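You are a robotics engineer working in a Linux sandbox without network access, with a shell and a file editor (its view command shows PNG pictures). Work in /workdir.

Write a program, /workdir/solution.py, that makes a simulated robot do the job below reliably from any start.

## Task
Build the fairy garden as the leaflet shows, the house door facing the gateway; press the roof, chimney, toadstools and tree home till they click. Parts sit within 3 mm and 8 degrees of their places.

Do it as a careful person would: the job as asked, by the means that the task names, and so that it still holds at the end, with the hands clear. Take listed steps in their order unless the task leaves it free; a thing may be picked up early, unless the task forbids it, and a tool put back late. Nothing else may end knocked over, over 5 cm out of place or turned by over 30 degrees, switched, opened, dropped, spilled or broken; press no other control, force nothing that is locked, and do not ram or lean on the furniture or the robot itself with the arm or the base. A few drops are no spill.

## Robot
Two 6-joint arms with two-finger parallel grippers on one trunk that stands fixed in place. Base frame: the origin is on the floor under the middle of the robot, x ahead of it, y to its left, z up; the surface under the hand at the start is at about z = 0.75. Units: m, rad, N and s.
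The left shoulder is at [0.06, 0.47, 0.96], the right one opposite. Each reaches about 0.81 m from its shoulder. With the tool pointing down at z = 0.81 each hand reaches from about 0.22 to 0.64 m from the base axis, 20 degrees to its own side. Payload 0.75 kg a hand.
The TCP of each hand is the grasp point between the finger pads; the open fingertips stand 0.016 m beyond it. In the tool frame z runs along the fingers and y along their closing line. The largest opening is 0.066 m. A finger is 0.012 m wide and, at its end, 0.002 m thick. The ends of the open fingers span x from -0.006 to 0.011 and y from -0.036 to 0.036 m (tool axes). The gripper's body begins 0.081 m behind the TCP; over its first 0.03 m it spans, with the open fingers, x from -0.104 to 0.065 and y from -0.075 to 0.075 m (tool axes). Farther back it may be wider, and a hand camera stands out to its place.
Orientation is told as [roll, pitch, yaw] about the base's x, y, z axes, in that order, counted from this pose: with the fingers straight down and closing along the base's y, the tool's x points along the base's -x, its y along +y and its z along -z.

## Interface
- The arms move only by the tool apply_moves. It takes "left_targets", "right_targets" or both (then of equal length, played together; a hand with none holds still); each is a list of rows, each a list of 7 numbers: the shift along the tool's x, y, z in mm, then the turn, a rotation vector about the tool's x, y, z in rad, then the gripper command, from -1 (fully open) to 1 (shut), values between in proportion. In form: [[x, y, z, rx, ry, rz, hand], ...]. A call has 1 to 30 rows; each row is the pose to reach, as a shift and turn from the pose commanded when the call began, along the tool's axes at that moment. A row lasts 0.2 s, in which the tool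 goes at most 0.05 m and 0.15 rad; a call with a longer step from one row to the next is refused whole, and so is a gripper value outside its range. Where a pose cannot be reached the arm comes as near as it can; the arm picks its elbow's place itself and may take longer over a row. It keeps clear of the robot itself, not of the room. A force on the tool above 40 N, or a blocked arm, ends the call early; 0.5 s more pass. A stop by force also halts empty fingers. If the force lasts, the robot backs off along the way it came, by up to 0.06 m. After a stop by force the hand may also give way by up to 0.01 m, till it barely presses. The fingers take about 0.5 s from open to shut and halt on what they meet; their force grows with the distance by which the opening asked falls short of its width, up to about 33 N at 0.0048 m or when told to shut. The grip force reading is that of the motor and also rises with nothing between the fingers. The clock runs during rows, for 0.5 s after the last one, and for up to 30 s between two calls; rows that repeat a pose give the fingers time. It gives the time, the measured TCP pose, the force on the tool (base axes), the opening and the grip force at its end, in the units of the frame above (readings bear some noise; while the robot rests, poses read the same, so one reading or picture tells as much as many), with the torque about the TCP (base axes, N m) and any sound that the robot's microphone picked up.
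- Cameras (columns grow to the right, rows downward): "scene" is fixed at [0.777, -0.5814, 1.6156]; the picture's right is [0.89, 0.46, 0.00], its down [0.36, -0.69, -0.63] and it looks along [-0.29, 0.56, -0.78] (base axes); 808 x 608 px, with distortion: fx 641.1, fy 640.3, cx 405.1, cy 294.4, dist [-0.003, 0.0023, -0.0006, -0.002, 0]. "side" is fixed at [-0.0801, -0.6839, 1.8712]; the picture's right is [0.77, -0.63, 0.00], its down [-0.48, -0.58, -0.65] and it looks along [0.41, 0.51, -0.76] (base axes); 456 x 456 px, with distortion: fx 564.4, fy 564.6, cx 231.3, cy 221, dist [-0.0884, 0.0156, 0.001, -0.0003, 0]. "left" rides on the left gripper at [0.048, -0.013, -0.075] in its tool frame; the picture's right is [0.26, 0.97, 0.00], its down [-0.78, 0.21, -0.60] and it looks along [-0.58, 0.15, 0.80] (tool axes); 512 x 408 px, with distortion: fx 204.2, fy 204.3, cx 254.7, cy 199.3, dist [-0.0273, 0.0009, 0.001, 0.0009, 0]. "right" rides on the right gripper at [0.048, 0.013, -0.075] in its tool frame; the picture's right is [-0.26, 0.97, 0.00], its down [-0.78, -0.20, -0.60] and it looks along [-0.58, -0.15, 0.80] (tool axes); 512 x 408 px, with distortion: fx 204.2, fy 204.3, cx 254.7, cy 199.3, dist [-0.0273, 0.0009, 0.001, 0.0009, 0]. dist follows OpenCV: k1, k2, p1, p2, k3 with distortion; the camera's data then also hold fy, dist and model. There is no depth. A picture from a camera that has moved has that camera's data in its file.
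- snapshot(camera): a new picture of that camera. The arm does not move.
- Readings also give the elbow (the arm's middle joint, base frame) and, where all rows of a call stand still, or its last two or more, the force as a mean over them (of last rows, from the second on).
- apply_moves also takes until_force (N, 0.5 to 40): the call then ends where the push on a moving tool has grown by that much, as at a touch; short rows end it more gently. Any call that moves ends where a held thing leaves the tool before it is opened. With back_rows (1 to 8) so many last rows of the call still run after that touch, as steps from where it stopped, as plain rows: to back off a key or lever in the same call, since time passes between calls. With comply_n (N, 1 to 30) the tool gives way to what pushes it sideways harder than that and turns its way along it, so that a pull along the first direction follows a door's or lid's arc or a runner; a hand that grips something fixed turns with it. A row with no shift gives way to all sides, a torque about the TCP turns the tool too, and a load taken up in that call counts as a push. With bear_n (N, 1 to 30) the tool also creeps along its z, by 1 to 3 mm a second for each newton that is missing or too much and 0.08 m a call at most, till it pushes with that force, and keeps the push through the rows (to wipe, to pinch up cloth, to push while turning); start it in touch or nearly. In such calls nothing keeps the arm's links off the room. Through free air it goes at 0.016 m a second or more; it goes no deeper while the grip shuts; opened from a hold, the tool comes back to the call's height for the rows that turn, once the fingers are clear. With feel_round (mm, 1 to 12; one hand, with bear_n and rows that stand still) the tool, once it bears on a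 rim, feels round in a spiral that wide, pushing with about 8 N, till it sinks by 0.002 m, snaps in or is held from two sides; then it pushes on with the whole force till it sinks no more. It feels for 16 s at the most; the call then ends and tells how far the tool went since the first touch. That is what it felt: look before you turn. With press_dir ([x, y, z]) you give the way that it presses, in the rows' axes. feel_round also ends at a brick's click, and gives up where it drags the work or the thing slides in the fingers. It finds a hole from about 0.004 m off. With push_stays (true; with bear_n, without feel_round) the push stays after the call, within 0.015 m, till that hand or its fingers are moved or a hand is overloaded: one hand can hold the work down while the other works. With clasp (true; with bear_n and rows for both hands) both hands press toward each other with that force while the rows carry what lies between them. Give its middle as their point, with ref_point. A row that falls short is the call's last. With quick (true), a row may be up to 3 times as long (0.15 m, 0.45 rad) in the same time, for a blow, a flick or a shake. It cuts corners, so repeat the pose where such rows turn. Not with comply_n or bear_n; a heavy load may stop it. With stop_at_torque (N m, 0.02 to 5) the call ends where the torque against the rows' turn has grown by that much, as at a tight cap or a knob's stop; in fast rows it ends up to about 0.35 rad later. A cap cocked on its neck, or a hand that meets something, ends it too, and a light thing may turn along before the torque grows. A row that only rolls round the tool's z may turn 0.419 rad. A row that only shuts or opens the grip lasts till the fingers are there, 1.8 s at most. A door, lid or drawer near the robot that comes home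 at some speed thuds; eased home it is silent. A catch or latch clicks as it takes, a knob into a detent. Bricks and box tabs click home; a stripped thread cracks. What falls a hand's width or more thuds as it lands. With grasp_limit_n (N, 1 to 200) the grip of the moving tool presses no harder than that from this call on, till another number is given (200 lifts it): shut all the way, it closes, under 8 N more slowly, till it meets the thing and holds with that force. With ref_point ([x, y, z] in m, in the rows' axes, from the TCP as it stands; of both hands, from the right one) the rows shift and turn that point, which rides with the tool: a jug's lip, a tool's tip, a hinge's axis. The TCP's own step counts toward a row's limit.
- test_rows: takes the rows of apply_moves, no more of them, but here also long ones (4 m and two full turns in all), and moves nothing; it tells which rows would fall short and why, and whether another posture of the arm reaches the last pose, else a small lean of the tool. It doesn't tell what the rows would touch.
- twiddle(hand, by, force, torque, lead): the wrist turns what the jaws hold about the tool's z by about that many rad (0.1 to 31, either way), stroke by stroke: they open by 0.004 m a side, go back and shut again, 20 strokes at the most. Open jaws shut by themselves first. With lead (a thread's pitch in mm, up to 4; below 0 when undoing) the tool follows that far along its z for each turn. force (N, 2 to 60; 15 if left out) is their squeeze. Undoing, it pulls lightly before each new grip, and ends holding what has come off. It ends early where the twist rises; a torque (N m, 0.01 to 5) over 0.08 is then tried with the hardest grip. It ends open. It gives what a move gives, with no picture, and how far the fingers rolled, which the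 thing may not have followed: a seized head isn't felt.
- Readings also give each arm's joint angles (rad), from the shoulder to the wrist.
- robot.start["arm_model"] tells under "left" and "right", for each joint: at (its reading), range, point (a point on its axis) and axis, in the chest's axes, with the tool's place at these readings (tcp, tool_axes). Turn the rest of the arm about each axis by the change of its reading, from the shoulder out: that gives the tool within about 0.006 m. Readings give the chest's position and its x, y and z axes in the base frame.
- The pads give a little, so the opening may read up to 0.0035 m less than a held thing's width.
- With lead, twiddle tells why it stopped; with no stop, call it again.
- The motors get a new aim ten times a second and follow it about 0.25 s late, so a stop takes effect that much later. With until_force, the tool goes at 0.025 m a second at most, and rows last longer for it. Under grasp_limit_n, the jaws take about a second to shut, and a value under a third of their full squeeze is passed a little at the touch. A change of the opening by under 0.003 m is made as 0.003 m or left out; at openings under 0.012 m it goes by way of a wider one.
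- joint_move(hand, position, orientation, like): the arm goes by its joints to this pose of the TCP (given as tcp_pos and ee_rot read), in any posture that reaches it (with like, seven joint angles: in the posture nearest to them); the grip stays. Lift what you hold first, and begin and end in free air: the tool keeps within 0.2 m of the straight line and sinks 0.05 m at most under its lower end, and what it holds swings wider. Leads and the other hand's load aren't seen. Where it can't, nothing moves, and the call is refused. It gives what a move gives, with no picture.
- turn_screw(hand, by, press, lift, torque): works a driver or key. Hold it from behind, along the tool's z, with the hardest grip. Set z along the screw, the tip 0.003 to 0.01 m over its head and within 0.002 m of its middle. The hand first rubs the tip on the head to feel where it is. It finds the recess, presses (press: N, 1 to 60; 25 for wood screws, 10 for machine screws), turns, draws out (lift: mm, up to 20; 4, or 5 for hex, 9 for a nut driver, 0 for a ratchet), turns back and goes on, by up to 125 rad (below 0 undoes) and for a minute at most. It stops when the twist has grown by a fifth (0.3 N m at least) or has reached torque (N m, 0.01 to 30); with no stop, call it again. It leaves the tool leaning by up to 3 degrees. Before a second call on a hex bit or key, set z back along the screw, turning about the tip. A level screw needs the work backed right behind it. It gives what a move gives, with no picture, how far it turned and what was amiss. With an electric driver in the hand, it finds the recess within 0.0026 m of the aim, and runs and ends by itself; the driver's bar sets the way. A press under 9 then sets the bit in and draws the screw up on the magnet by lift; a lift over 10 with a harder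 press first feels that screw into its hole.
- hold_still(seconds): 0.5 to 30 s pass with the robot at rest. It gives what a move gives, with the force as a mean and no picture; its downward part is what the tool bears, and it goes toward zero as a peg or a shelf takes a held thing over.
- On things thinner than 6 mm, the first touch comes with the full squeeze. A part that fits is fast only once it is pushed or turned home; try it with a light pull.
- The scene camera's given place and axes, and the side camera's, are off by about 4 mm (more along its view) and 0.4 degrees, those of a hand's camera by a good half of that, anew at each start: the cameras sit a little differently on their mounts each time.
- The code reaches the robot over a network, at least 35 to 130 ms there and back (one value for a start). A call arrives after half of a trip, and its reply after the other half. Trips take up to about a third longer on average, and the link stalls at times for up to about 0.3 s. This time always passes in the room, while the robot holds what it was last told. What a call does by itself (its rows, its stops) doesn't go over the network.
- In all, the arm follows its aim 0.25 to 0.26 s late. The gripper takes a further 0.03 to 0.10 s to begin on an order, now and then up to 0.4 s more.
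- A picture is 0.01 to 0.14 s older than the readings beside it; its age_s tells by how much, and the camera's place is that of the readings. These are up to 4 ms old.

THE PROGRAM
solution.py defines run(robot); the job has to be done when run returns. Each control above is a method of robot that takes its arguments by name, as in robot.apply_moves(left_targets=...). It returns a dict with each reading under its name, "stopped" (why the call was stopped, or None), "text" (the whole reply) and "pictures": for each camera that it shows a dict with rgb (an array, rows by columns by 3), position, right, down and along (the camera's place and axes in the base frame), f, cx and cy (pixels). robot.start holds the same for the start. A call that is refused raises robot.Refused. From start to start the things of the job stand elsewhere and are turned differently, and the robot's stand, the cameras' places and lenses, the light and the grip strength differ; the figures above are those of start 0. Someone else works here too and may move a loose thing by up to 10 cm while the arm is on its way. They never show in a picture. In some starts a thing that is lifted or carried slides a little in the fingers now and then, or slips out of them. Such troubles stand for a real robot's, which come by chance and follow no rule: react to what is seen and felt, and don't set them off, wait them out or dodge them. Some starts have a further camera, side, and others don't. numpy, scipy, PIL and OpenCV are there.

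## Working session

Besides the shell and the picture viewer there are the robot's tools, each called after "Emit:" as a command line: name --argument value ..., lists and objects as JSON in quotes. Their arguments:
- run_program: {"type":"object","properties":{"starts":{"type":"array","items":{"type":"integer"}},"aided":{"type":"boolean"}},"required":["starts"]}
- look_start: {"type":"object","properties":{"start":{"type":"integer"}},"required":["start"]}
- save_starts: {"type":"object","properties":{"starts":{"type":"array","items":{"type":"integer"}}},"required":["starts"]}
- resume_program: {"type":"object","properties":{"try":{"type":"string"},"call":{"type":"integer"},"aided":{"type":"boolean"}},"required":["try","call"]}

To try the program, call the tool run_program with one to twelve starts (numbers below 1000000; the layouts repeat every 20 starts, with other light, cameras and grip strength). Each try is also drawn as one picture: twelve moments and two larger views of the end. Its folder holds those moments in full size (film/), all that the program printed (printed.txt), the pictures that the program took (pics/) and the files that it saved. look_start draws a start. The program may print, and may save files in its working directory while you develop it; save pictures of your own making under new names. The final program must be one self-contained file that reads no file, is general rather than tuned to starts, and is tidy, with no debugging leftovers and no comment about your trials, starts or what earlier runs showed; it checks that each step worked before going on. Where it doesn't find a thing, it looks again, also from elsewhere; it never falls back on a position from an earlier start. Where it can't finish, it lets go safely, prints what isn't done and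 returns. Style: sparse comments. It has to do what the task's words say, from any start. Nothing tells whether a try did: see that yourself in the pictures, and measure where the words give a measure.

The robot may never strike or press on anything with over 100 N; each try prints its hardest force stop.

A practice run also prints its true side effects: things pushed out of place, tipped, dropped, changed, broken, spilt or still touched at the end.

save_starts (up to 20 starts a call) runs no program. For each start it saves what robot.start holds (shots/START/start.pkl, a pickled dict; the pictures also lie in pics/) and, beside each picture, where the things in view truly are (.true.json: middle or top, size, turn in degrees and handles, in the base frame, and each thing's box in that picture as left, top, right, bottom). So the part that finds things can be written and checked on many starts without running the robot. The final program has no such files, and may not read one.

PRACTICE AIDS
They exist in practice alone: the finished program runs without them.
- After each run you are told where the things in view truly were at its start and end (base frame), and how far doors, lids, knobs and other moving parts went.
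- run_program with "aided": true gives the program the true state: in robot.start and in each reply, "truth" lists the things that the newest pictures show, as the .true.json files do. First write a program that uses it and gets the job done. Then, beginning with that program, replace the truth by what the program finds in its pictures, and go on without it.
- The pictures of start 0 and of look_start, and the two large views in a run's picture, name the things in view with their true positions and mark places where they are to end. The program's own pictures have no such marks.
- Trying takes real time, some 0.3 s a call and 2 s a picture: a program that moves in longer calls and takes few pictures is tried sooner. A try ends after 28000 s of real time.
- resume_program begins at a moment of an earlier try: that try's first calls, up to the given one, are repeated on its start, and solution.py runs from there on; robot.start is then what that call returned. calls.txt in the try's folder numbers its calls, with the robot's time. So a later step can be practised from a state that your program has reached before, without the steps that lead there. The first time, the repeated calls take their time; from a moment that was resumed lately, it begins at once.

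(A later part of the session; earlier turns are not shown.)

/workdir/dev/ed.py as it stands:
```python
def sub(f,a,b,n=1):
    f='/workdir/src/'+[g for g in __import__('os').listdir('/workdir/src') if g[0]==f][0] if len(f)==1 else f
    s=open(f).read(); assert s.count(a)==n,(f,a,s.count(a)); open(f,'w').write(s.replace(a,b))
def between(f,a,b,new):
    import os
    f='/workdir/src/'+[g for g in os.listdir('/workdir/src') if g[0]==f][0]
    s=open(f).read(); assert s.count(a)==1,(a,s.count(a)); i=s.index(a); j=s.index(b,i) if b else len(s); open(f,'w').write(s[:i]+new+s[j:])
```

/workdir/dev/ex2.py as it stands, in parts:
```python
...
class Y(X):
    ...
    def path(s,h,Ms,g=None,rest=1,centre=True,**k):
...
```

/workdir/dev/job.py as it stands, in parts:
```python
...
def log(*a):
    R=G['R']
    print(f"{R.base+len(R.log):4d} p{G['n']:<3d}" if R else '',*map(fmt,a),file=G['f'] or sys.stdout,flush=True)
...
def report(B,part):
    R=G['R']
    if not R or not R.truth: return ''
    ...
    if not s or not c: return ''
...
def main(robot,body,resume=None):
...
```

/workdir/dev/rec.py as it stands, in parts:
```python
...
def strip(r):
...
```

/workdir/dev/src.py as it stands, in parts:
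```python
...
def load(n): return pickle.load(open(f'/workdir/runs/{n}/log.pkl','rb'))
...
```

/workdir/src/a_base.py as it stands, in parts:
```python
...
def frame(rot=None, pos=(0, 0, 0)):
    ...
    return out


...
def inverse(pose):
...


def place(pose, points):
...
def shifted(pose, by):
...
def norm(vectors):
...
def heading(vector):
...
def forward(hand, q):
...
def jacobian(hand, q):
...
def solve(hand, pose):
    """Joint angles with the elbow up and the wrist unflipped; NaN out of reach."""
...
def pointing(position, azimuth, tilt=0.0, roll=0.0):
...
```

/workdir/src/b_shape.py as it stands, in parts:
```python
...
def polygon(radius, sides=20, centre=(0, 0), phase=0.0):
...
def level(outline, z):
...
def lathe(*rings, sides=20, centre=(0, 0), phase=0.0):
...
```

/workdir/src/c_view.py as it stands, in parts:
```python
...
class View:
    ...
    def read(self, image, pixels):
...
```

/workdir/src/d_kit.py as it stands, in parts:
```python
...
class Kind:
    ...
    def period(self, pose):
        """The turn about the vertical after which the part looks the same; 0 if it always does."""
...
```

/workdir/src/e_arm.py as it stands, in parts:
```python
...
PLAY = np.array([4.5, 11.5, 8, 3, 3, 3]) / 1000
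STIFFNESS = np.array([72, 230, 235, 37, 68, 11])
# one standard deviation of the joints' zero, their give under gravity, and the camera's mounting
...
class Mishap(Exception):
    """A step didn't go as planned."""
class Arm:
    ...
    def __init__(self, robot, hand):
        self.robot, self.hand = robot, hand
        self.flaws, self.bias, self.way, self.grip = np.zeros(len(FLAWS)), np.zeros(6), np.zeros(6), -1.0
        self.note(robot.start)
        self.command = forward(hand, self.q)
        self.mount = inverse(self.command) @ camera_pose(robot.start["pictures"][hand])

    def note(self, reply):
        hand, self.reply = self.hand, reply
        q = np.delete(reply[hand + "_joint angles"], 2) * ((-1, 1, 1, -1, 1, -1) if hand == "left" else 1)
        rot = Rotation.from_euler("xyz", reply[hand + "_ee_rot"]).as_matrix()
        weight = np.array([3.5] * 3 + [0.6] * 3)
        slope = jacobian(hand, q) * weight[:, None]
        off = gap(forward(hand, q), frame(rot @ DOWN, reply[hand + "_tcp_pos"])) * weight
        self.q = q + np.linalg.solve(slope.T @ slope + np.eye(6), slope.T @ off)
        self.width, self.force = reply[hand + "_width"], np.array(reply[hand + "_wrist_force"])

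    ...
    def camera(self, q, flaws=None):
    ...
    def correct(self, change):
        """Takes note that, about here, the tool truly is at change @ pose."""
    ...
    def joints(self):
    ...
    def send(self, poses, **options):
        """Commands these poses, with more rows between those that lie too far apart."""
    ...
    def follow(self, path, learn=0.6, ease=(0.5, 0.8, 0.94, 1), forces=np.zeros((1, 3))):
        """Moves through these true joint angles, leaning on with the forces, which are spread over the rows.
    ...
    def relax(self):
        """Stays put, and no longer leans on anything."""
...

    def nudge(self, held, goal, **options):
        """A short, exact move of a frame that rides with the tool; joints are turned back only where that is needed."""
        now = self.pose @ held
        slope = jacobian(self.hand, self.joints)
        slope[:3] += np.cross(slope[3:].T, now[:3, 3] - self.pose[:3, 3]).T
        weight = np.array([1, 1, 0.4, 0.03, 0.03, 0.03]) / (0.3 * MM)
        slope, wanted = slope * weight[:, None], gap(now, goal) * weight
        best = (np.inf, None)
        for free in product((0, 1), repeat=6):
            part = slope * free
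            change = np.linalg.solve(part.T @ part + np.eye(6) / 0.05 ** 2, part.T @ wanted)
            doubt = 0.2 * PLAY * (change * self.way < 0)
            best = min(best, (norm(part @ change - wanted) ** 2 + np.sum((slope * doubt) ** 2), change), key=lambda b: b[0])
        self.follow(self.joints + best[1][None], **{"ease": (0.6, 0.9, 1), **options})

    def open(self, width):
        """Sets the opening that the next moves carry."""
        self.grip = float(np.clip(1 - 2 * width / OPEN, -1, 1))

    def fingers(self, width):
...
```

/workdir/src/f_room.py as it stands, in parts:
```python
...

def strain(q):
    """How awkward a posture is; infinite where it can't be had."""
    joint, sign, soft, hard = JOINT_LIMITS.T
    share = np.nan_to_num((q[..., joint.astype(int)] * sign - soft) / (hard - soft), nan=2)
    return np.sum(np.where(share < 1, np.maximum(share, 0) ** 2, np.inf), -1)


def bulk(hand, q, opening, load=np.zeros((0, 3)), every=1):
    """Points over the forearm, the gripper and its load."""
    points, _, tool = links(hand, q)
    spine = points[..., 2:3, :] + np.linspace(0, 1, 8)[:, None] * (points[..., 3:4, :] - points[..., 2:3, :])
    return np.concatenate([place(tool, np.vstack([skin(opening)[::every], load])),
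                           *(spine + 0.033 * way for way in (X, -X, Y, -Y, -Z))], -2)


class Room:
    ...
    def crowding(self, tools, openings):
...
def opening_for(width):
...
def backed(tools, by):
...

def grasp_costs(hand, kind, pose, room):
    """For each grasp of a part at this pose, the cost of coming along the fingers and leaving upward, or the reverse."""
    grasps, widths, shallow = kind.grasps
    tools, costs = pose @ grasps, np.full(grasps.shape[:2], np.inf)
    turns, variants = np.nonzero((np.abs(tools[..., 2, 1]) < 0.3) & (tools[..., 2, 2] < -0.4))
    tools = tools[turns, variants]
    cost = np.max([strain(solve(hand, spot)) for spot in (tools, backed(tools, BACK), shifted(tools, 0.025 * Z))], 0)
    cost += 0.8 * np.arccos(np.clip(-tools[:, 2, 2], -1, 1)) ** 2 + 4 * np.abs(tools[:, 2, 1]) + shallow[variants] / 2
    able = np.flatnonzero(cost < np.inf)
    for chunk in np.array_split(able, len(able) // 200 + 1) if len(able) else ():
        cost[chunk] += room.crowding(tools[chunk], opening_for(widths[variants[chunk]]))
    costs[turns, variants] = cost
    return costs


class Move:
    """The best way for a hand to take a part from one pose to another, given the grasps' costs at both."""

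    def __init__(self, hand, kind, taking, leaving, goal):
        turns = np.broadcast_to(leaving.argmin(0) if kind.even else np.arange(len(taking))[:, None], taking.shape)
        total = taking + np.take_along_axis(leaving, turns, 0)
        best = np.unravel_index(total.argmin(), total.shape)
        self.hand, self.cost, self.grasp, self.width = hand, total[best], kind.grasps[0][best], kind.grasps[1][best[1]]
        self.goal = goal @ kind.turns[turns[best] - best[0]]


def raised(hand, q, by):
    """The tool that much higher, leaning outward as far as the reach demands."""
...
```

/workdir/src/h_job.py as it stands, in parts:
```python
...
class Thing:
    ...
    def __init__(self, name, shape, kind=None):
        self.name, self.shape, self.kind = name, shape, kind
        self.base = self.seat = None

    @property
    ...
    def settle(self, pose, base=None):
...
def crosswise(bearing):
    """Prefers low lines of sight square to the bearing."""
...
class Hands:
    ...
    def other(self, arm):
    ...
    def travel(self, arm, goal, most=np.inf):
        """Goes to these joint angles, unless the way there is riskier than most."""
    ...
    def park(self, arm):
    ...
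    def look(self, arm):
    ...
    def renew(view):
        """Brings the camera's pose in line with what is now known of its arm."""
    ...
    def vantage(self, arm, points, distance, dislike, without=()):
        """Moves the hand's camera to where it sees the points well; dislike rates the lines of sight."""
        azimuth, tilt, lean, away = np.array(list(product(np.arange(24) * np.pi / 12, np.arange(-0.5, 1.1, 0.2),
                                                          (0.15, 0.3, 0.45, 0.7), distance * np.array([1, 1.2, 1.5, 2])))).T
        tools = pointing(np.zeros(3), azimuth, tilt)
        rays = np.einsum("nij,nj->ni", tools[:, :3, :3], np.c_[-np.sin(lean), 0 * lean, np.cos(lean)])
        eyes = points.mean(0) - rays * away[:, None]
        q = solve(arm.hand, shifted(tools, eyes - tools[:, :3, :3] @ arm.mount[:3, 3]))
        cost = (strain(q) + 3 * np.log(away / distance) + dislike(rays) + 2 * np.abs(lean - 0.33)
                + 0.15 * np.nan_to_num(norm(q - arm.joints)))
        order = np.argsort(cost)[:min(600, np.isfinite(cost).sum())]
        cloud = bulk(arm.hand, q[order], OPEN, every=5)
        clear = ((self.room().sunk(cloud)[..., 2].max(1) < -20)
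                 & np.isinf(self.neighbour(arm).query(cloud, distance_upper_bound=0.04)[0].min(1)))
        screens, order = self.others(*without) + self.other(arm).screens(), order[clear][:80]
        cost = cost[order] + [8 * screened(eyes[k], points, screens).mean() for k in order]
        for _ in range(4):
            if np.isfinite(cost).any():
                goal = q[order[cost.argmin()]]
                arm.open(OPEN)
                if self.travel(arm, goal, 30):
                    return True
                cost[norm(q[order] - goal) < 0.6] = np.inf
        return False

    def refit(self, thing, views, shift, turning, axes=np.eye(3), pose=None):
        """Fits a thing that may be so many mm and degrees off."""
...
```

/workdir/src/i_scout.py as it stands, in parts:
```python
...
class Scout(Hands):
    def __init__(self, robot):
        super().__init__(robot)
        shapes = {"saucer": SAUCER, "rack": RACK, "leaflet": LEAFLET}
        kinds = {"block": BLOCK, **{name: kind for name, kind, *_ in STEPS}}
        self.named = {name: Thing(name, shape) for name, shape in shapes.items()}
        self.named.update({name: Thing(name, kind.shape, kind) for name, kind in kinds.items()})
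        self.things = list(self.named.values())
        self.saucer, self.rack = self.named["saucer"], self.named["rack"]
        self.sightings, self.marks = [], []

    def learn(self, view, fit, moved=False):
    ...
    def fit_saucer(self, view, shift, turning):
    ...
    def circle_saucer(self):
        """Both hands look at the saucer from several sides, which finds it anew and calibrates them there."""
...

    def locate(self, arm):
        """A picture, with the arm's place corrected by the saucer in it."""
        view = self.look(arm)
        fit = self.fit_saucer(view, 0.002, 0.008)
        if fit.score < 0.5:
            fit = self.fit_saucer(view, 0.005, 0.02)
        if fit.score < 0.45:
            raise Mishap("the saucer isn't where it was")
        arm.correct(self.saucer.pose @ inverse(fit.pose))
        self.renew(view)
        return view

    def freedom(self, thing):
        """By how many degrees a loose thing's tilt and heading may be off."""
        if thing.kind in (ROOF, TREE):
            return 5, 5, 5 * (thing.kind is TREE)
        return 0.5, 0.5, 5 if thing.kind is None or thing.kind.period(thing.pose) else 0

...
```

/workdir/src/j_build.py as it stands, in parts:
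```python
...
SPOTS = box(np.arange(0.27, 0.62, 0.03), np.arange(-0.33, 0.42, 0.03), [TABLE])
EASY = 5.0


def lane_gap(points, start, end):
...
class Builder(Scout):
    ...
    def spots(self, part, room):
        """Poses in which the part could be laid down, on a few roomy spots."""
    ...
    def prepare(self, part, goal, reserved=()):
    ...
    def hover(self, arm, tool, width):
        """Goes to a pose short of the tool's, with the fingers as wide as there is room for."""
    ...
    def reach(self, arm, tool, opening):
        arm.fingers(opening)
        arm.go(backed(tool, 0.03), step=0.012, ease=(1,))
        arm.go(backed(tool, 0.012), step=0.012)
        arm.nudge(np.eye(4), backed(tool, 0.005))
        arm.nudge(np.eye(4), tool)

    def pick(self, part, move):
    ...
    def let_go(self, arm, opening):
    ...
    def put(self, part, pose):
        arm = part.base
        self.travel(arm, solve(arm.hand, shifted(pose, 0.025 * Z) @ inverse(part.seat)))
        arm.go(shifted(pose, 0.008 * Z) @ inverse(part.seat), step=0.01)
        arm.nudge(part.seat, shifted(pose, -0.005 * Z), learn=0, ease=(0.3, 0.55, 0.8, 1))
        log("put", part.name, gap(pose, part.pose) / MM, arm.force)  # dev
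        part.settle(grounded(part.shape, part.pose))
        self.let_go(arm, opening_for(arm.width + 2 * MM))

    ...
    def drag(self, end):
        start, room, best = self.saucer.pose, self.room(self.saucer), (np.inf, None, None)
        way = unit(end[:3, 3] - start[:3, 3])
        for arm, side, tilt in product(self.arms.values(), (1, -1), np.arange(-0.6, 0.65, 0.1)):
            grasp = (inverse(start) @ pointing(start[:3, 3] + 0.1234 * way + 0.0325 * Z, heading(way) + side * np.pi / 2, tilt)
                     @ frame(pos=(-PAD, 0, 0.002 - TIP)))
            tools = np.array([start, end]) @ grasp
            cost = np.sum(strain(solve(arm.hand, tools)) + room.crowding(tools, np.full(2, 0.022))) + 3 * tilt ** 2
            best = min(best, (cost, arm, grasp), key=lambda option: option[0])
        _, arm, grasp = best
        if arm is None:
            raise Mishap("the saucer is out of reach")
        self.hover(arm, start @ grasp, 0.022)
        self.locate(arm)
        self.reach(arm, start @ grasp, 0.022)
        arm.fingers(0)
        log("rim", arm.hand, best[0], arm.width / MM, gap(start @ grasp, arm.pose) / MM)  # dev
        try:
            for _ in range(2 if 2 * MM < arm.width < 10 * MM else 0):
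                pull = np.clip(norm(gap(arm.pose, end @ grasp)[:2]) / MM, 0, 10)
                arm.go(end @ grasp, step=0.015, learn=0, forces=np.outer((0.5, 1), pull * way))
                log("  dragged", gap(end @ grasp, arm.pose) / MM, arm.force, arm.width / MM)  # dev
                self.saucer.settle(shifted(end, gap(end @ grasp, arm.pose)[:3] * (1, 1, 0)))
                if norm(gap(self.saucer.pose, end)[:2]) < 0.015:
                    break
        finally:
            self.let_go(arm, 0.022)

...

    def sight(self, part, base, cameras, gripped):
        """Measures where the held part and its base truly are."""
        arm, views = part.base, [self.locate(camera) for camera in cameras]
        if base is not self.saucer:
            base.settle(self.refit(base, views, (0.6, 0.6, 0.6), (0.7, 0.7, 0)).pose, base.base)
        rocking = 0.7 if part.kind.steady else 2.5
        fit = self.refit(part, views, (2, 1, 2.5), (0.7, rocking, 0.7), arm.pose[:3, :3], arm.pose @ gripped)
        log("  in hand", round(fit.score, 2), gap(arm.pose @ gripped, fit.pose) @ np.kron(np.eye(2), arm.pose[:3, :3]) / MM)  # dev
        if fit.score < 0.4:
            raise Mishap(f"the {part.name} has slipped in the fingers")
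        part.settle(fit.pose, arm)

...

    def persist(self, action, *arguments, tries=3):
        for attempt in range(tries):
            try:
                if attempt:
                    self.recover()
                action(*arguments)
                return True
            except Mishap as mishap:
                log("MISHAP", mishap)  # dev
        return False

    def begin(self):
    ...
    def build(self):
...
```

Emit:
run_program --starts '[60]' --aided true

```text
start 60: the program ran to its end; ended at 785 s after 772 calls; force stops 0; side effects: none; picture: runs/023_start60/film.png
truly, at the start (base frame, m): garden saucer middle [0.539, 0.013, 0.767], turned -94.0 degrees; pot house middle [0.506, -0.404, 0.777], turned -88.0 degrees; round stepping stone middle [0.436, -0.342, 0.758], turned 97.0 degrees; square stepping stone middle [0.556, -0.168, 0.758], turned -123.0 degrees; three-sided stepping stone middle [0.507, -0.161, 0.758], turned 79.0 degrees; little flower pot middle [0.708, -0.285, 0.769], turned 154.0 degrees; fence panel middle [0.422, 0.335, 0.78], turned -93.0 degrees; fence panel middle [0.467, 0.333, 0.78], turned -93.0 degrees; fence panel middle [0.512, 0.331, 0.78], turned -93.0 degrees; garden gateway middle [0.557, 0.329, 0.798], turned -93.0 degrees; house roof middle [0.426, -0.239, 0.768], turned 21.0 degrees; chimney middle [0.354, 0.378, 0.756], turned 162.0 degrees; tall stalk middle [0.626, 0.196, 0.757], turned 53.0 degrees; red toadstool cap middle [0.358, -0.066, 0.76], turned -125.0 degrees; short stalk middle [0.628, 0.397, 0.757], turned -4.0 degrees; orange toadstool cap middle [0.268, -0.263, 0.759], turned -140.0 degrees
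truly, at the end (base frame, m): garden saucer middle [0.539, 0.013, 0.767], turned -94.0 degrees; pot house middle [0.506, -0.404, 0.777], turned -88.0 degrees; round stepping stone middle [0.436, -0.342, 0.758], turned 97.0 degrees; square stepping stone middle [0.556, -0.168, 0.758], turned -123.0 degrees; three-sided stepping stone middle [0.507, -0.161, 0.758], turned 79.0 degrees; little flower pot middle [0.708, -0.285, 0.769], turned 154.0 degrees; fence panel middle [0.422, 0.335, 0.78], turned -93.0 degrees; fence panel middle [0.467, 0.333, 0.78], turned -93.0 degrees; fence panel middle [0.512, 0.331, 0.78], turned -93.0 degrees; garden gateway middle [0.557, 0.329, 0.798], turned -93.0 degrees; house roof middle [0.426, -0.239, 0.768], turned 21.0 degrees; chimney middle [0.354, 0.378, 0.756], turned 162.0 degrees; tall stalk middle [0.626, 0.196, 0.757], turned 53.0 degrees; red toadstool cap middle [0.358, -0.066, 0.76], turned -125.0 degrees; short stalk middle [0.628, 0.397, 0.757], turned -4.0 degrees; orange toadstool cap middle [0.268, -0.263, 0.759], turned -140.0 degrees
```

```bash
cd /workdir; cut -c1-200 runs/023_start60/dev.txt
```

```text
  65 p0   right wrist 0.70 3 rms [0.7, 0.63, 0.59, 0.85, 0.76, 1.06] dz [-3.0 -2.9 -3.2 -3.3 -2.7 -2.5] [0.5 0.8 0.4 0.9 0.6 0.6]
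 129 p0   right wrist 1.00 3 rms [0.83, 1.01, 0.83, 0.91, 1.09, 0.98] dz [-3.5 -2.7 -3.2 -3.0 -3.3 -2.5] [2.0 0.9 0.8 1.1 1.1 1.3]
 193 p0   right wrist 0.70 2 rms [1.28, 0.95, 1.03, 1.09, 0.93, 0.89] dz [-2.1 -2.0 -2.8 -1.7 -2.2 -2.1] [0.5 0.8 1.0 0.9 0.8 0.4]
 257 p0   right wrist 0.70 4.50 rms [1.32, 0.65, 1.02, 1.0, 0.78, 0.61] dz [-4.7 -4.9 -4.2 -4.3 -4.1 -5.0] [0.7 0.4 0.7 0.5 0.4 0.6]
 321 p0   right shift 0.70 3 rms [1.32, 1.36, 0.91, 0.95, 0.91, 1.13] dz [-3.0 -2.9 -3.2 -3.1 -2.8 -2.8] [0.6 0.5 0.6 0.5 0.4 0.5]
 385 p0   right nudge 1 3 rms [1.25, 0.7, 0.8, 1.29, 1.0, 1.2] dz [-2.9 -3.0 -3.3 -3.2 -2.7 -2.8] [1.1 0.7 0.6 1.2 0.7 1.0]
 451 p0   left wrist 0.70 3 rms [0.98, 0.44, 0.57, 0.54, 0.84, 0.52] dz [-3.1 -2.7 -3.1 -3.0 -3.4 -2.9] [0.7 0.5 0.4 0.5 0.6 0.4]
 515 p0   left wrist 1.00 3 rms [1.07, 1.05, 0.91, 0.7, 0.85, 1.06] dz [-2.8 -2.9 -3.5 -3.0 -2.9 -3.2] [0.4 1.0 0.3 0.7 0.7 0.5]
 579 p0   left wrist 0.70 2 rms [1.34, 0.81, 0.86, 0.71, 0.63, 0.52] dz [-2.3 -2.1 -1.9 -2.2 -1.8 -1.9] [0.9 1.1 0.9 0.8 0.6 0.7]
 643 p0   left wrist 0.70 4.50 rms [1.1, 0.59, 1.11, 0.73, 0.89, 0.61] dz [-4.2 -4.7 -4.8 -4.5 -4.3 -4.3] [0.6 0.7 1.0 0.7 0.6 0.4]
 707 p0   left shift 0.70 3 rms [1.88, 1.47, 0.98, 0.81, 1.0, 1.73] dz [-3.5 -3.3 -2.7 -2.9 -2.6 -2.7] [0.8 0.8 0.9 0.4 0.8 1.4]
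 771 p0   left nudge 1 3 rms [0.89, 0.87, 1.21, 0.96, 1.29, 0.92] dz [-2.7 -2.7 -3.5 -3.0 -2.6 -2.8] [1.0 0.8 1.1 0.6 1.2 0.6]
 772 p0   END clock 785.50 cpu 5 MB 123
```

```bash
cd /workdir/dev; cp -r ../src /tmp/src_018; cat > /tmp/e.py <<'E'
import sys; sys.path.insert(0,'/workdir/dev')
from ed import *
between('e','    def nudge(','    def open(','''    def creep(self, held, goal, way, step, steer=0.7):
        """One short step along the way; the wrist, which has little friction, steers the held frame toward the goal."""
        pose = self.pose
        now, wrist = (pose @ held)[:3, 3], place(pose, -PALM * Z)[0]
        off, lever = goal[:3, 3] - now, now - wrist
        swing = steer * np.cross(lever, off - way * (off @ lever) / (way @ lever)) / (lever @ lever)
        change = np.linalg.solve(jacobian(self.hand, self.joints), np.r_[way * step + np.cross(swing, pose[:3, 3] - wrist), swing])
        orders = solve(self.hand, self.command) + change
        orders[0] = self.q[0] + change[0] + PLAY[0] * np.clip(change[0] / 0.001, -1, 1)
        self.send([forward(self.hand, orders)])

    def approach(self, held, goal, way=-Z):
        """Creeps along the way till the held frame is at the goal."""
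        def left():
            return (goal - self.pose @ held)[:3, 3] @ way

        count = max(1, round(left() / STEP))
        for k in range(count):
            self.creep(held, goal, way, min(left() / (count - k), 1.4 * STEP), 0.5 if k else 0.8)

    def press(self, forces, most):
        """Presses down harder and harder, till a click is heard or the hand has sunk by most."""
        start = self.pose[2, 3]
        for force in forces:
            if self.clicked or start - self.pose[2, 3] > most:
                break
            self.follow(self.joints[None], learn=0, ease=(1, 1, 1), forces=np.outer((0.85, 1), -force * Z))
            log("  press", force, (start - self.pose[2, 3]) / MM, self.force, self.clicked)  # dev
        self.relax()

''')
sub('e','STIFFNESS = np','STEP = 3 * MM\nSTIFFNESS = np')
sub('e','''        self.note(robot.start)
''','''        self.clicked = False
        self.note(robot.start)
''')
sub('e','''        hand, self.reply = self.hand, reply
''','''        hand = self.hand
        self.clicked |= any(sound in str(reply.get("heard")) for sound in ("snap", "click"))
''')
# trunk
between('f','def strain(','def bulk(','''def strain(q):
    """How awkward a posture is, by the joints' limits and the wrist's nearness to the trunk; infinite where it can't be had."""
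    joint, sign, soft, hard = JOINT_LIMITS.T
    reach = UPPER * np.sin(q[..., 1:2] + BEND) + FORE * np.sin(q[..., 1:2] + q[..., 2:3])
    trunk = np.hypot(SHOULDER["left"][0] + reach * np.cos(q[..., :1]), SHOULDER["left"][1] - reach * np.sin(np.abs(q[..., :1])))
    share = np.concatenate([(q[..., joint.astype(int)] * sign - soft) / (hard - soft), (0.19 - trunk) / 0.055], -1)
    share = np.nan_to_num(share, nan=2)
    return np.sum(np.where(share < 1, np.maximum(share, 0) ** 2, np.inf), -1)


''')
between('f','def grasp_costs(','class Move','''def tool_costs(hand, tools, widths, room):
    """For each of the tool's poses, the cost of coming along the fingers and leaving upward, or the reverse."""
    costs = np.full(tools.shape[:-2], np.inf)
    upright = (np.abs(tools[..., 2, 1]) < 0.3) & (tools[..., 2, 2] < -0.4)
    tools, openings = tools[upright], opening_for(np.broadcast_to(widths, costs.shape)[upright])
    cost = np.max([strain(solve(hand, spot)) for spot in (tools, backed(tools, BACK), shifted(tools, 0.025 * Z))], 0)
    cost += 0.8 * np.arccos(np.clip(-tools[:, 2, 2], -1, 1)) ** 2 + 4 * np.abs(tools[:, 2, 1])
    able = np.flatnonzero(cost < np.inf)
    for chunk in np.array_split(able, len(able) // 200 + 1) if len(able) else ():
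        cost[chunk] += room.crowding(tools[chunk], openings[chunk])
    costs[upright] = cost
    return costs


def grasp_costs(hand, kind, pose, room):
    grasps, widths, shallow = kind.grasps
    return tool_costs(hand, pose @ grasps, widths, room) + shallow / 2


''')
between('i','    def locate(','    def freedom(','''    def locate(self, *arms):
        """A picture by each arm, whose place is corrected by the saucer in it."""
        views, found = [self.look(arm) for arm in arms], False
        for view in views:
            fit = self.fit_saucer(view, 0.002, 0.008)
            if fit.score < 0.5 and fit.count > 50:
                fit = self.fit_saucer(view, 0.005, 0.02)
            if fit.score > 0.45 and fit.count > 20:
                view.arm.correct(self.saucer.pose @ inverse(fit.pose))
                self.renew(view)
                found = True
        if not found:
            self.astray = True
            raise Mishap("the saucer isn't where it was")
        return views

''')
sub('i','''        self.sightings, self.marks = [], []
''','''        self.sightings, self.marks, self.astray = [], [], False
''')
sub('j','''        arm.go(backed(tool, 0.012), step=0.012)
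        arm.nudge(np.eye(4), backed(tool, 0.005))
        arm.nudge(np.eye(4), tool)
''','''        arm.go(backed(tool, 0.012), step=0.009, learn=1)
        arm.approach(np.eye(4), tool, tool[:3, 2])
''')
sub('j','''        arm.go(shifted(pose, 0.008 * Z) @ inverse(part.seat), step=0.01)
        arm.nudge(part.seat, shifted(pose, -0.005 * Z), learn=0, ease=(0.3, 0.55, 0.8, 1))
''','''        arm.go(shifted(pose, 0.008 * Z) @ inverse(part.seat), step=0.01, learn=1)
        arm.approach(part.seat, shifted(pose, -0.003 * Z))
''')
between('j','    def sight(','    def persist(','''    def berth(self, part, poses):
        """The pose among these, or their like, in which the held part is best left; and the cost of that."""
        poses = np.reshape(poses, (-1, 1, 4, 4)) @ part.kind.turns[:None if part.kind.even else 1]
        costs = tool_costs(part.base.hand, poses @ inverse(part.seat), part.base.width + MM, self.room())
        return poses.reshape(-1, 4, 4)[costs.argmin()], costs.min()

    def sight(self, part, base, cameras):
        """Measures where the held part and its base truly are."""
        arm, views = part.base, self.locate(*cameras)
        if base is not self.saucer:
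            base.settle(self.refit(base, views, (0.8, 0.8, 0.6), (0.7, 0.7, 0)).pose, base.base)
        rocking = 1 if part.kind.steady else 2.5
        fit = self.refit(part, views, (2, 1, 2.5), (0.7, rocking, 0.7), arm.pose[:3, :3])
        if fit.score < 0.55:
            fit = max(fit, self.refit(part, views, (5, 1, 6), (2, 12, 2), arm.pose[:3, :3]), key=lambda fit: fit.score)
        log("  in hand", round(fit.score, 2), gap(part.pose, fit.pose) @ np.kron(np.eye(2), arm.pose[:3, :3]) / MM)  # dev
        if fit.score < 0.4:
            raise Mishap(f"the {part.name} has slipped in the fingers")
        part.settle(fit.pose, arm)

    def enter(self, part, base, seat, depth, cameras):
        """Tries gently for the hole, a little farther aside after each miss, till the part sinks in."""
        arm = part.base
        for aside in SEARCH:
            def over(height):
                return shifted(base.pose @ seat, aside + (depth + height * MM) * Z)

            for height in (22, 14):
                arm.go(over(height) @ inverse(part.seat), step=0.006, learn=1)
            arm.approach(part.seat, over(7))
            self.sight(part, base, cameras)
            off = gap(over(7), part.pose)
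            if norm(off[:2]) > 3 * MM or norm(off[3:]) > 0.05 or off[2] < -4 * MM:
                log("  again", off / MM)  # dev
                continue
            arm.approach(part.seat, over(1))
            log("  at", aside[:2] / MM, gap(over(0), part.pose) / MM, report(self, part))  # dev
            for steer in (0.4, 0, 0):
                arm.creep(part.seat, over(0), -Z, STEP, steer)
            sunk = gap(part.pose, over(0))[2]
            log("  in", gap(base.pose @ seat, part.pose) / MM, arm.force)  # dev
            if sunk > 3 * MM or arm.clicked:
                return
            arm.go(shifted(arm.pose, 0.012 * Z), step=0.006)
        raise Mishap(f"the {part.name} doesn't go in")

    def insert(self, part, base, seat, depth, clicks):
        arm, watcher = part.base, self.other(part.base)
        goal, cost = self.berth(part, base.pose @ seat)
        if cost > BLOCKED + 6:
            return self.lay_down(part)
        seat, entry = inverse(base.pose) @ goal, shifted(goal, depth * Z)
        self.park(watcher)
        self.travel(arm, solve(arm.hand, shifted(entry, 0.018 * Z) @ inverse(part.seat)))
        points = place(entry, lathe((0.008, 0.003), (0.008, 0.012), (0.02, 0.003), sides=6))
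        bearing = heading(points.mean(0) - arm.camera(arm.q)[:3, 3])
        cameras = [arm, watcher][:1 + self.vantage(watcher, points, 0.15, crosswise(bearing), [part, base])]
        self.sight(part, base, cameras)
        arm.clicked = False
        self.enter(part, base, seat, depth, cameras)
        left = gap(base.pose @ seat, part.pose)[2]
        part.settle(base.pose @ seat, base)
        try:
            arm.press(range(8, 28, 3) if clicks else [4], max(left, 0) + 3 * MM)
        finally:
            part.clicked = arm.clicked
        self.let_go(arm, opening_for(arm.width + 2 * MM))
        self.inspect(part, self.locate(*cameras))

    def inspect(self, part, views):
        fit = self.refit(part, views, (1, 1, 2), (1.5, 1.5, 2 * bool(part.kind.period(part.pose))))
        log("  left", part.clicked, round(fit.score, 2), gap(part.pose, fit.pose) / MM, report(self, part))  # dev
        part.settle(fit.pose, part.base)

    def press_home(self, part):
        """Presses on the part's top with both fingertips."""
        corners, room = part.shape.corners, self.room(part)
        top = place(part.pose, corners[norm(corners[:, :2]) > 2.8 * MM, 2].max() * Z)[0]
        tools = pointing(top, *np.array(list(product(np.arange(24) * np.pi / 12, (-0.2, 0, 0.2)))).T) @ frame(pos=(-PAD, 0, -TIP))
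        costs = np.array([tool_costs(hand, tools, 0, room) + 20 * (1 + tools[:, 2, 2]) for hand in HANDS])
        if costs.min() > BLOCKED:
            raise Mishap(f"the {part.name} can't be pressed")
        hand, best = np.unravel_index(costs.argmin(), costs.shape)
        arm, before = self.arms[HANDS[hand]], part.middle
        self.hover(arm, tools[best], 0.007)
        self.inspect(part, self.locate(arm))
        self.reach(arm, shifted(tools[best], part.middle - before - 2 * MM * Z), 0.007)
        arm.clicked = False
        try:
            arm.press(range(8, 33, 4), 6 * MM)
        finally:
            part.clicked = arm.clicked
        self.let_go(arm, 0.007)

    def install(self, part, base, seat, depth, clicks):
        for _ in range(5):
            if isinstance(part.base, Arm):
                self.insert(part, base, seat, depth, clicks)
            elif part.base is not base:
                move, final = self.prepare(part, base.pose @ seat)
                self.pick(part, move)
                if not final:
                    self.put(part, move.goal)
            elif clicks and not part.clicked:
                self.press_home(part)
            else:
                return
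        raise Mishap(f"the {part.name} can't be brought home")

    def lay_down(self, part):
        self.park(self.other(part.base))
        poses = np.array(list(self.spots(part, self.room())))
        pose, cost = self.berth(part, poses)
        if cost > BLOCKED:
            raise Mishap(f"there is no room to lay the {part.name} down")
        self.put(part, pose)

    def recover(self):
        """Frees both hands after a mishap, and finds the saucer again if need be."""
        for arm in self.arms.values():
            arm.relax()
            held = [thing for thing in self.things if thing.base is arm]
            if held and arm.width < 2 * MM:
                held.pop().settle(None)
            if norm(arm.joints - PARKED[arm.hand]) > 0.2:
                if not held:
                    arm.fingers(opening_for(arm.width))
                arm.follow(arm.between(arm.joints, raised(arm.hand, arm.joints, 0.03), 0.4))
        for arm in self.arms.values():
            self.park(arm)
        if self.astray:
            self.circle_saucer()
            self.astray = False

''')
sub('j','''        self.locate(arm)
        self.reach(arm, start''','''        self.locate(arm)
        self.reach(arm, start''')
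sub('j','EASY = 5.0\n','''EASY = 5.0
SEARCH = level(np.vstack([np.zeros((3, 2)), polygon(1.2, 4), polygon(2.2, 6, phase=0.5)]), 0) * MM
''')
sub('h','''        self.base = self.seat = None
''','''        self.base, self.seat, self.clicked = None, None, False
''')
sub('h','''                arm.open(OPEN)
                if self.travel''','''                if not len(self.load(arm)):
                    arm.open(OPEN)
                if self.travel''')
E
python /tmp/e.py; cd /workdir; cat > solution.py <<'E'
import os; os.environ['OMP_NUM_THREADS']=os.environ['OPENBLAS_NUM_THREADS']='1'
import sys; sys.path.insert(0,'/workdir/dev')
from job import *
def run(robot): main(robot,lambda B:(B.begin(),B.build()))
E
cp solution.py dev/full.py; cat > dev/sm.py <<'E'
# summary of runs: sm.py prefix
import sys,glob,re
for d in sorted(glob.glob(f'/workdir/runs/{sys.argv[1]}*')):
    L=open(d+'/dev.txt').read().split('\n'); out=[]; cur=None
    for l in L:
        t=l[10:].strip()
        if t.startswith('====='): cur=[t[6:t.index(' clock')].replace(' stone','').replace('three-sided','tri').replace('flower ',''),0,'']; out.append(cur)
        elif cur is None: cur=['begin',0,'']; out.append(cur)
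        if t.startswith('in ['): cur[1]+=1
        if t.startswith('put '): cur[2]+='p'
        if t.startswith('again'): cur[2]+='a'
        if t.startswith('left False') and cur[0].split()[-1] in('roof','chimney','stalk','cap','tree'): cur[2]+='!'
        if t.startswith('MISHAP'): cur[2]+=f' <{l[:4].strip()} {t[7:50]}>'
        if t.startswith('CRASH'): cur[2]+=' CRASH '+L[-3][:100]+L[-4][:100]
        if t.startswith('END'): cur[2]+=' | '+t[4:]
    print(d.split('/')[-1],', '.join(f'{a}{" "+str(n) if n!=1 else ""}{" "+s if s else ""}' for a,n,s in out if n!=1 or s))
E
```

```text
(no output)
```

Emit:
run_program --starts '[60,62]' --aided true

```text
start 60: the program ran to its end; ended at 1365 s after 980 calls; force stops 0; side effects: garden gate is still touched; picture: runs/024_start60/film.png
truly, at the start (base frame, m): garden saucer middle [0.539, 0.013, 0.767], turned -94.0 degrees; pot house middle [0.506, -0.404, 0.777], turned -88.0 degrees; round stepping stone middle [0.436, -0.342, 0.758], turned 97.0 degrees; square stepping stone middle [0.556, -0.168, 0.758], turned -123.0 degrees; three-sided stepping stone middle [0.507, -0.161, 0.758], turned 79.0 degrees; little flower pot middle [0.708, -0.285, 0.769], turned 154.0 degrees; fence panel middle [0.422, 0.335, 0.78], turned -93.0 degrees; fence panel middle [0.467, 0.333, 0.78], turned -93.0 degrees; fence panel middle [0.512, 0.331, 0.78], turned -93.0 degrees; garden gateway middle [0.557, 0.329, 0.798], turned -93.0 degrees; house roof middle [0.426, -0.239, 0.768], turned 21.0 degrees; chimney middle [0.354, 0.378, 0.756], turned 162.0 degrees; tall stalk middle [0.626, 0.196, 0.757], turned 53.0 degrees; red toadstool cap middle [0.358, -0.066, 0.76], turned -125.0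 degrees; short stalk middle [0.628, 0.397, 0.757], turned -4.0 degrees; orange toadstool cap middle [0.268, -0.263, 0.759], turned -140.0 degrees
truly, at the end (base frame, m): garden saucer middle [0.357, 0.006, 0.767], turned -99.0 degrees; pot house middle [0.419, 0.022, 0.798], turned -95.0 degrees; round stepping stone middle [0.363, 0.031, 0.779], turned 28.0 degrees; square stepping stone middle [0.327, 0.033, 0.779], turned -99.0 degrees; three-sided stepping stone middle [0.289, 0.015, 0.779], turned 141.0 degrees; little flower pot middle [0.323, -0.035, 0.79], turned 89.0 degrees; fence panel middle [0.272, -0.048, 0.79], turned -57.0 degrees; fence panel middle [0.319, -0.087, 0.79], turned -23.0 degrees; fence panel middle [0.302, 0.091, 0.79], turned 33.0 degrees; garden gateway middle [0.303, 0.363, 0.946], turned -23.0 degrees; house roof middle [0.419, 0.022, 0.837], turned -45.0 degrees; chimney middle [0.419, 0.022, 0.861], turned -141.0 degrees; tall stalk middle [0.42, -0.046, 0.799], turned 78.0 degrees; red toadstool cap middle [0.42, -0.046, 0.83], turned -14.0 degrees; short stalk middle [0.376, -0.08, 0.79], turned -161.0 degrees; orange toadstool cap middle [0.376, -0.08, 0.811], turned -136.0 degrees

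start 62: the program ran to its end; ended at 1429 s after 1206 calls; force stops 0; side effects: none; picture: runs/024_start62/film.png
truly, at the start (base frame, m): garden saucer middle [0.545, 0.04, 0.767], turned -90.0 degrees; pot house middle [0.39, -0.376, 0.777], turned 60.0 degrees; round stepping stone middle [0.403, -0.165, 0.758], turned -168.0 degrees; square stepping stone middle [0.471, -0.336, 0.758], turned -114.0 degrees; three-sided stepping stone middle [0.374, -0.112, 0.758], turned 67.0 degrees; little flower pot middle [0.632, -0.289, 0.769], turned -145.0 degrees; fence panel middle [0.45, 0.34, 0.78], turned -90.0 degrees; fence panel middle [0.495, 0.34, 0.78], turned -90.0 degrees; fence panel middle [0.54, 0.34, 0.78], turned -90.0 degrees; garden gateway middle [0.585, 0.34, 0.798], turned -90.0 degrees; house roof middle [0.613, -0.146, 0.771], turned 2.0 degrees; chimney middle [0.638, 0.206, 0.756], turned -124.0 degrees; tall stalk middle [0.379, 0.17, 0.757], turned 103.0 degrees; red toadstool cap middle [0.435, -0.239, 0.76], turned -95.0 degrees; short stalk middle [0.592, 0.416, 0.757], turned 179.0 degrees; orange toadstool cap middle [0.492, -0.217, 0.759], turned 163.0 degrees
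truly, at the end (base frame, m): garden saucer middle [0.353, 0.06, 0.767], turned -87.0 degrees; pot house middle [0.409, 0.087, 0.798], turned -84.0 degrees; round stepping stone middle [0.353, 0.085, 0.779], turned 151.0 degrees; square stepping stone middle [0.317, 0.08, 0.779], turned 3.0 degrees; three-sided stepping stone middle [0.284, 0.052, 0.779], turned 153.0 degrees; little flower pot middle [0.328, 0.014, 0.79], turned -142.0 degrees; fence panel middle [0.281, -0.011, 0.79], turned -44.0 degrees; fence panel middle [0.335, -0.039, 0.79], turned -10.0 degrees; fence panel middle [0.281, 0.132, 0.79], turned -135.0 degrees; garden gateway middle [0.256, 0.053, 0.808], turned -87.0 degrees; house roof middle [0.409, 0.087, 0.837], turned 95.0 degrees; chimney middle [0.638, 0.206, 0.756], turned -124.0 degrees; tall stalk middle [0.425, 0.022, 0.8], turned -146.0 degrees; red toadstool cap middle [0.298, -0.184, 0.76], turned 145.0 degrees; short stalk middle [0.389, -0.02, 0.79], turned -177.0 degrees; orange toadstool cap middle [0.389, -0.02, 0.811], turned 135.0 degrees
```

```bash
cd /workdir; python dev/sm.py 024; grep -h "  left" runs/024_start6*/dev.txt | cut -c1-150
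```

```text
024_start60 begin 0 p, house a, roof !!, chimney 3, tall stalk p, short stalk p, orange cap 2, fence 2 5, fence 3 a, gateway 0  <852 the saucer isn't where it was> <879 the saucer isn't where it was> <904 the saucer isn't where it was> <929 the saucer isn't where it was> <954 the saucer isn't where it was> <979 the saucer isn't where it was> | clock 1364.50 cpu 80 MB 320
024_start62 begin 0 p, round 4 a, chimney 0  <342 the chimney can't be gripped> <349 the chimney can't be gripped> <356 the chimney can't be gripped>, short stalk p, red cap 28 aaaa <620 the red cap doesn't go in>aaaaa <766 the red cap doesn't go in>aa <940 the red cap doesn't go in>, gateway  | clock 1428.50 cpu 68 MB 320
 129 p37    left False 0.77 [0.5 -0.1 -1.0 -7.3 -21.8 0.0] | true-est [0.4 0.2 -0.5] yaw 127 tilt 0 z 21.0
 165 p45    left False 0.80 [-0.2 -0.8 -0.9 -23.6 17.7 -21.7] | true-est [1.0 0.3 -0.5] yaw 0 tilt 0 z 21.0
 203 p53    left False 0.82 [-0.3 0.7 -1.4 -21.3 -5.5 -3.1] | true-est [-1.8 -0.5 -0.5] yaw -120 tilt 0 z 21.0
 248 p64    left False 0.74 [-1.4 -0.7 -0.7 -5.1 16.8 -24.2] | true-est [-0.3 -0.3 0.0] yaw 4 tilt 0 z 21.0
 287 p72    left False 0.80 [0.7 -0.3 1.3 1.7 -16.1 -0.0] | true-est [0.4 0.6 1.8] yaw 55 tilt 0 z 69.0
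 290 p73    left False 0.87 [-0.5 0.4 0.2 -7.3 6.1 -0.0] | true-est [0.2 0.2 0.5] yaw 55 tilt 0 z 69.0
 367 p85    left True 0.86 [-0.0 0.2 -0.0 -2.5 8.9 -0.0] | true-est [-1.7 -0.5 -0.1] yaw -42 tilt 0 z 97.0
 431 p96    left True 0.75 [-0.1 0.7 -0.1 -0.4 0.0 -0.0] | true-est [-0.5 0.4 0.3] yaw 177 tilt 0 z 22.0
 492 p106   left True 0.75 [-0.0 -0.1 -0.4 7.7 -2.9 0.0] | true-est [-0.0 0.2 0.3] yaw -62 tilt 0 z 22.0
 531 p114   left True 0.89 [0.6 0.4 1.0 8.9 -32.8 -0.0] | true-est [-0.8 0.7 2.3] yaw 85 tilt 0 z 70.0
 581 p124   left True 0.84 [0.2 -0.5 0.7 -6.5 -17.1 -0.0] | true-est [0.7 0.3 2.0] yaw -37 tilt 0 z 52.0
 621 p133   left False 0.76 [-0.0 0.3 -0.2 -3.2 -17.3 0.0] | true-est [0.8 -0.2 5.4] yaw -172 tilt 0 z 21.0
 662 p141   left True 0.73 [0.0 0.2 -0.5 7.7 -7.9 -0.0] 
 698 p148   left False 0.64 [0.2 -0.9 1.0 -21.3 -4.4 -0.9] | true-est [-1.0 -0.4 -0.6] yaw 42 tilt 0 z 22.0
 790 p163   left False 0.69 [0.8 -0.6 0.9 7.9 -15.1 -18.7] | true-est [-0.6 -0.3 -0.6] yaw 76 tilt 0 z 22.0
 830 p172   left False 0.68 [0.4 0.3 -0.6 11.8 -1.9 9.0] | true-est [-0.3 -0.0 -0.6] yaw 132 tilt 0 z 22.0
 181 p45    left False 0.79 [0.0 0.2 -0.2 4.3 -16.3 -0.0] | true-est [-0.9 -0.2 -0.5] yaw -123 tilt 0 z 21.0
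 217 p53    left False 0.80 [-0.9 -0.6 -1.1 -33.2 35.5 0.1] | true-est [0.1 -0.9 -0.5] yaw 90 tilt 0 z 21.0
 255 p61    left False 0.83 [-0.2 -0.4 -1.0 0.9 -16.4 -6.8] | true-est [0.8 -1.3 -0.5] yaw -120 tilt 0 z 21.0
 300 p72    left False 0.78 [0.2 0.2 -0.7 29.1 2.9 -19.9] | true-est [1.0 0.3 0.0] yaw 3 tilt 0 z 21.0
 339 p80    left True 0.70 [-0.5 0.2 -0.3 20.1 8.8 0.0] | true-est [-0.8 -0.8 1.2] yaw -178 tilt 0 z 68.0
 400 p91    left True 0.76 [0.2 -0.2 -0.2 -2.9 -4.9 0.0] | true-est [0.7 -0.1 0.3] yaw -58 tilt 0 z 22.0
 460 p101   left True 0.80 [-0.2 -0.5 -0.3 -3.3 2.9 0.0] | true-est [-0.2 -0.2 0.3] yaw -90 tilt 0 z 22.0
 985 p196   left True 0.88 [0.4 -0.3 1.0 2.8 -5.8 -0.0] | true-est [-0.3 -0.1 1.0] yaw -138 tilt 0 z 52.0
1022 p204   left False 0.72 [-0.8 -0.7 1.3 -11.7 11.8 0.0] | true-est [-0.4 -0.4 5.4] yaw -55 tilt 0 z 21.0
1062 p212   left True 0.65 [0.2 -0.1 -0.3 -11.6 -2.2 0.0] 
1099 p219   left False 0.72 [-0.4 0.3 0.8 -3.5 -0.1 9.0] | true-est [-0.4 -0.6 -0.6] yaw 42 tilt 0 z 22.0
1134 p226   left False 0.78 [-0.7 0.5 2.2 10.4 -1.2 14.4] | true-est [-0.5 -0.4 -0.6] yaw 77 tilt 0 z 22.0
1169 p233   left False 0.73 [0.0 0.4 0.4 11.6 9.0 -8.5] | true-est [-0.6 -0.6 -0.6] yaw -48 tilt 0 z 22.0
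1204 p240   left False 0.82 [0.1 0.7 -0.3 -21.4 -11.2 -22.8] | true-est [-0.1 -0.2 0.3] yaw 0 tilt 0 z 22.0
```

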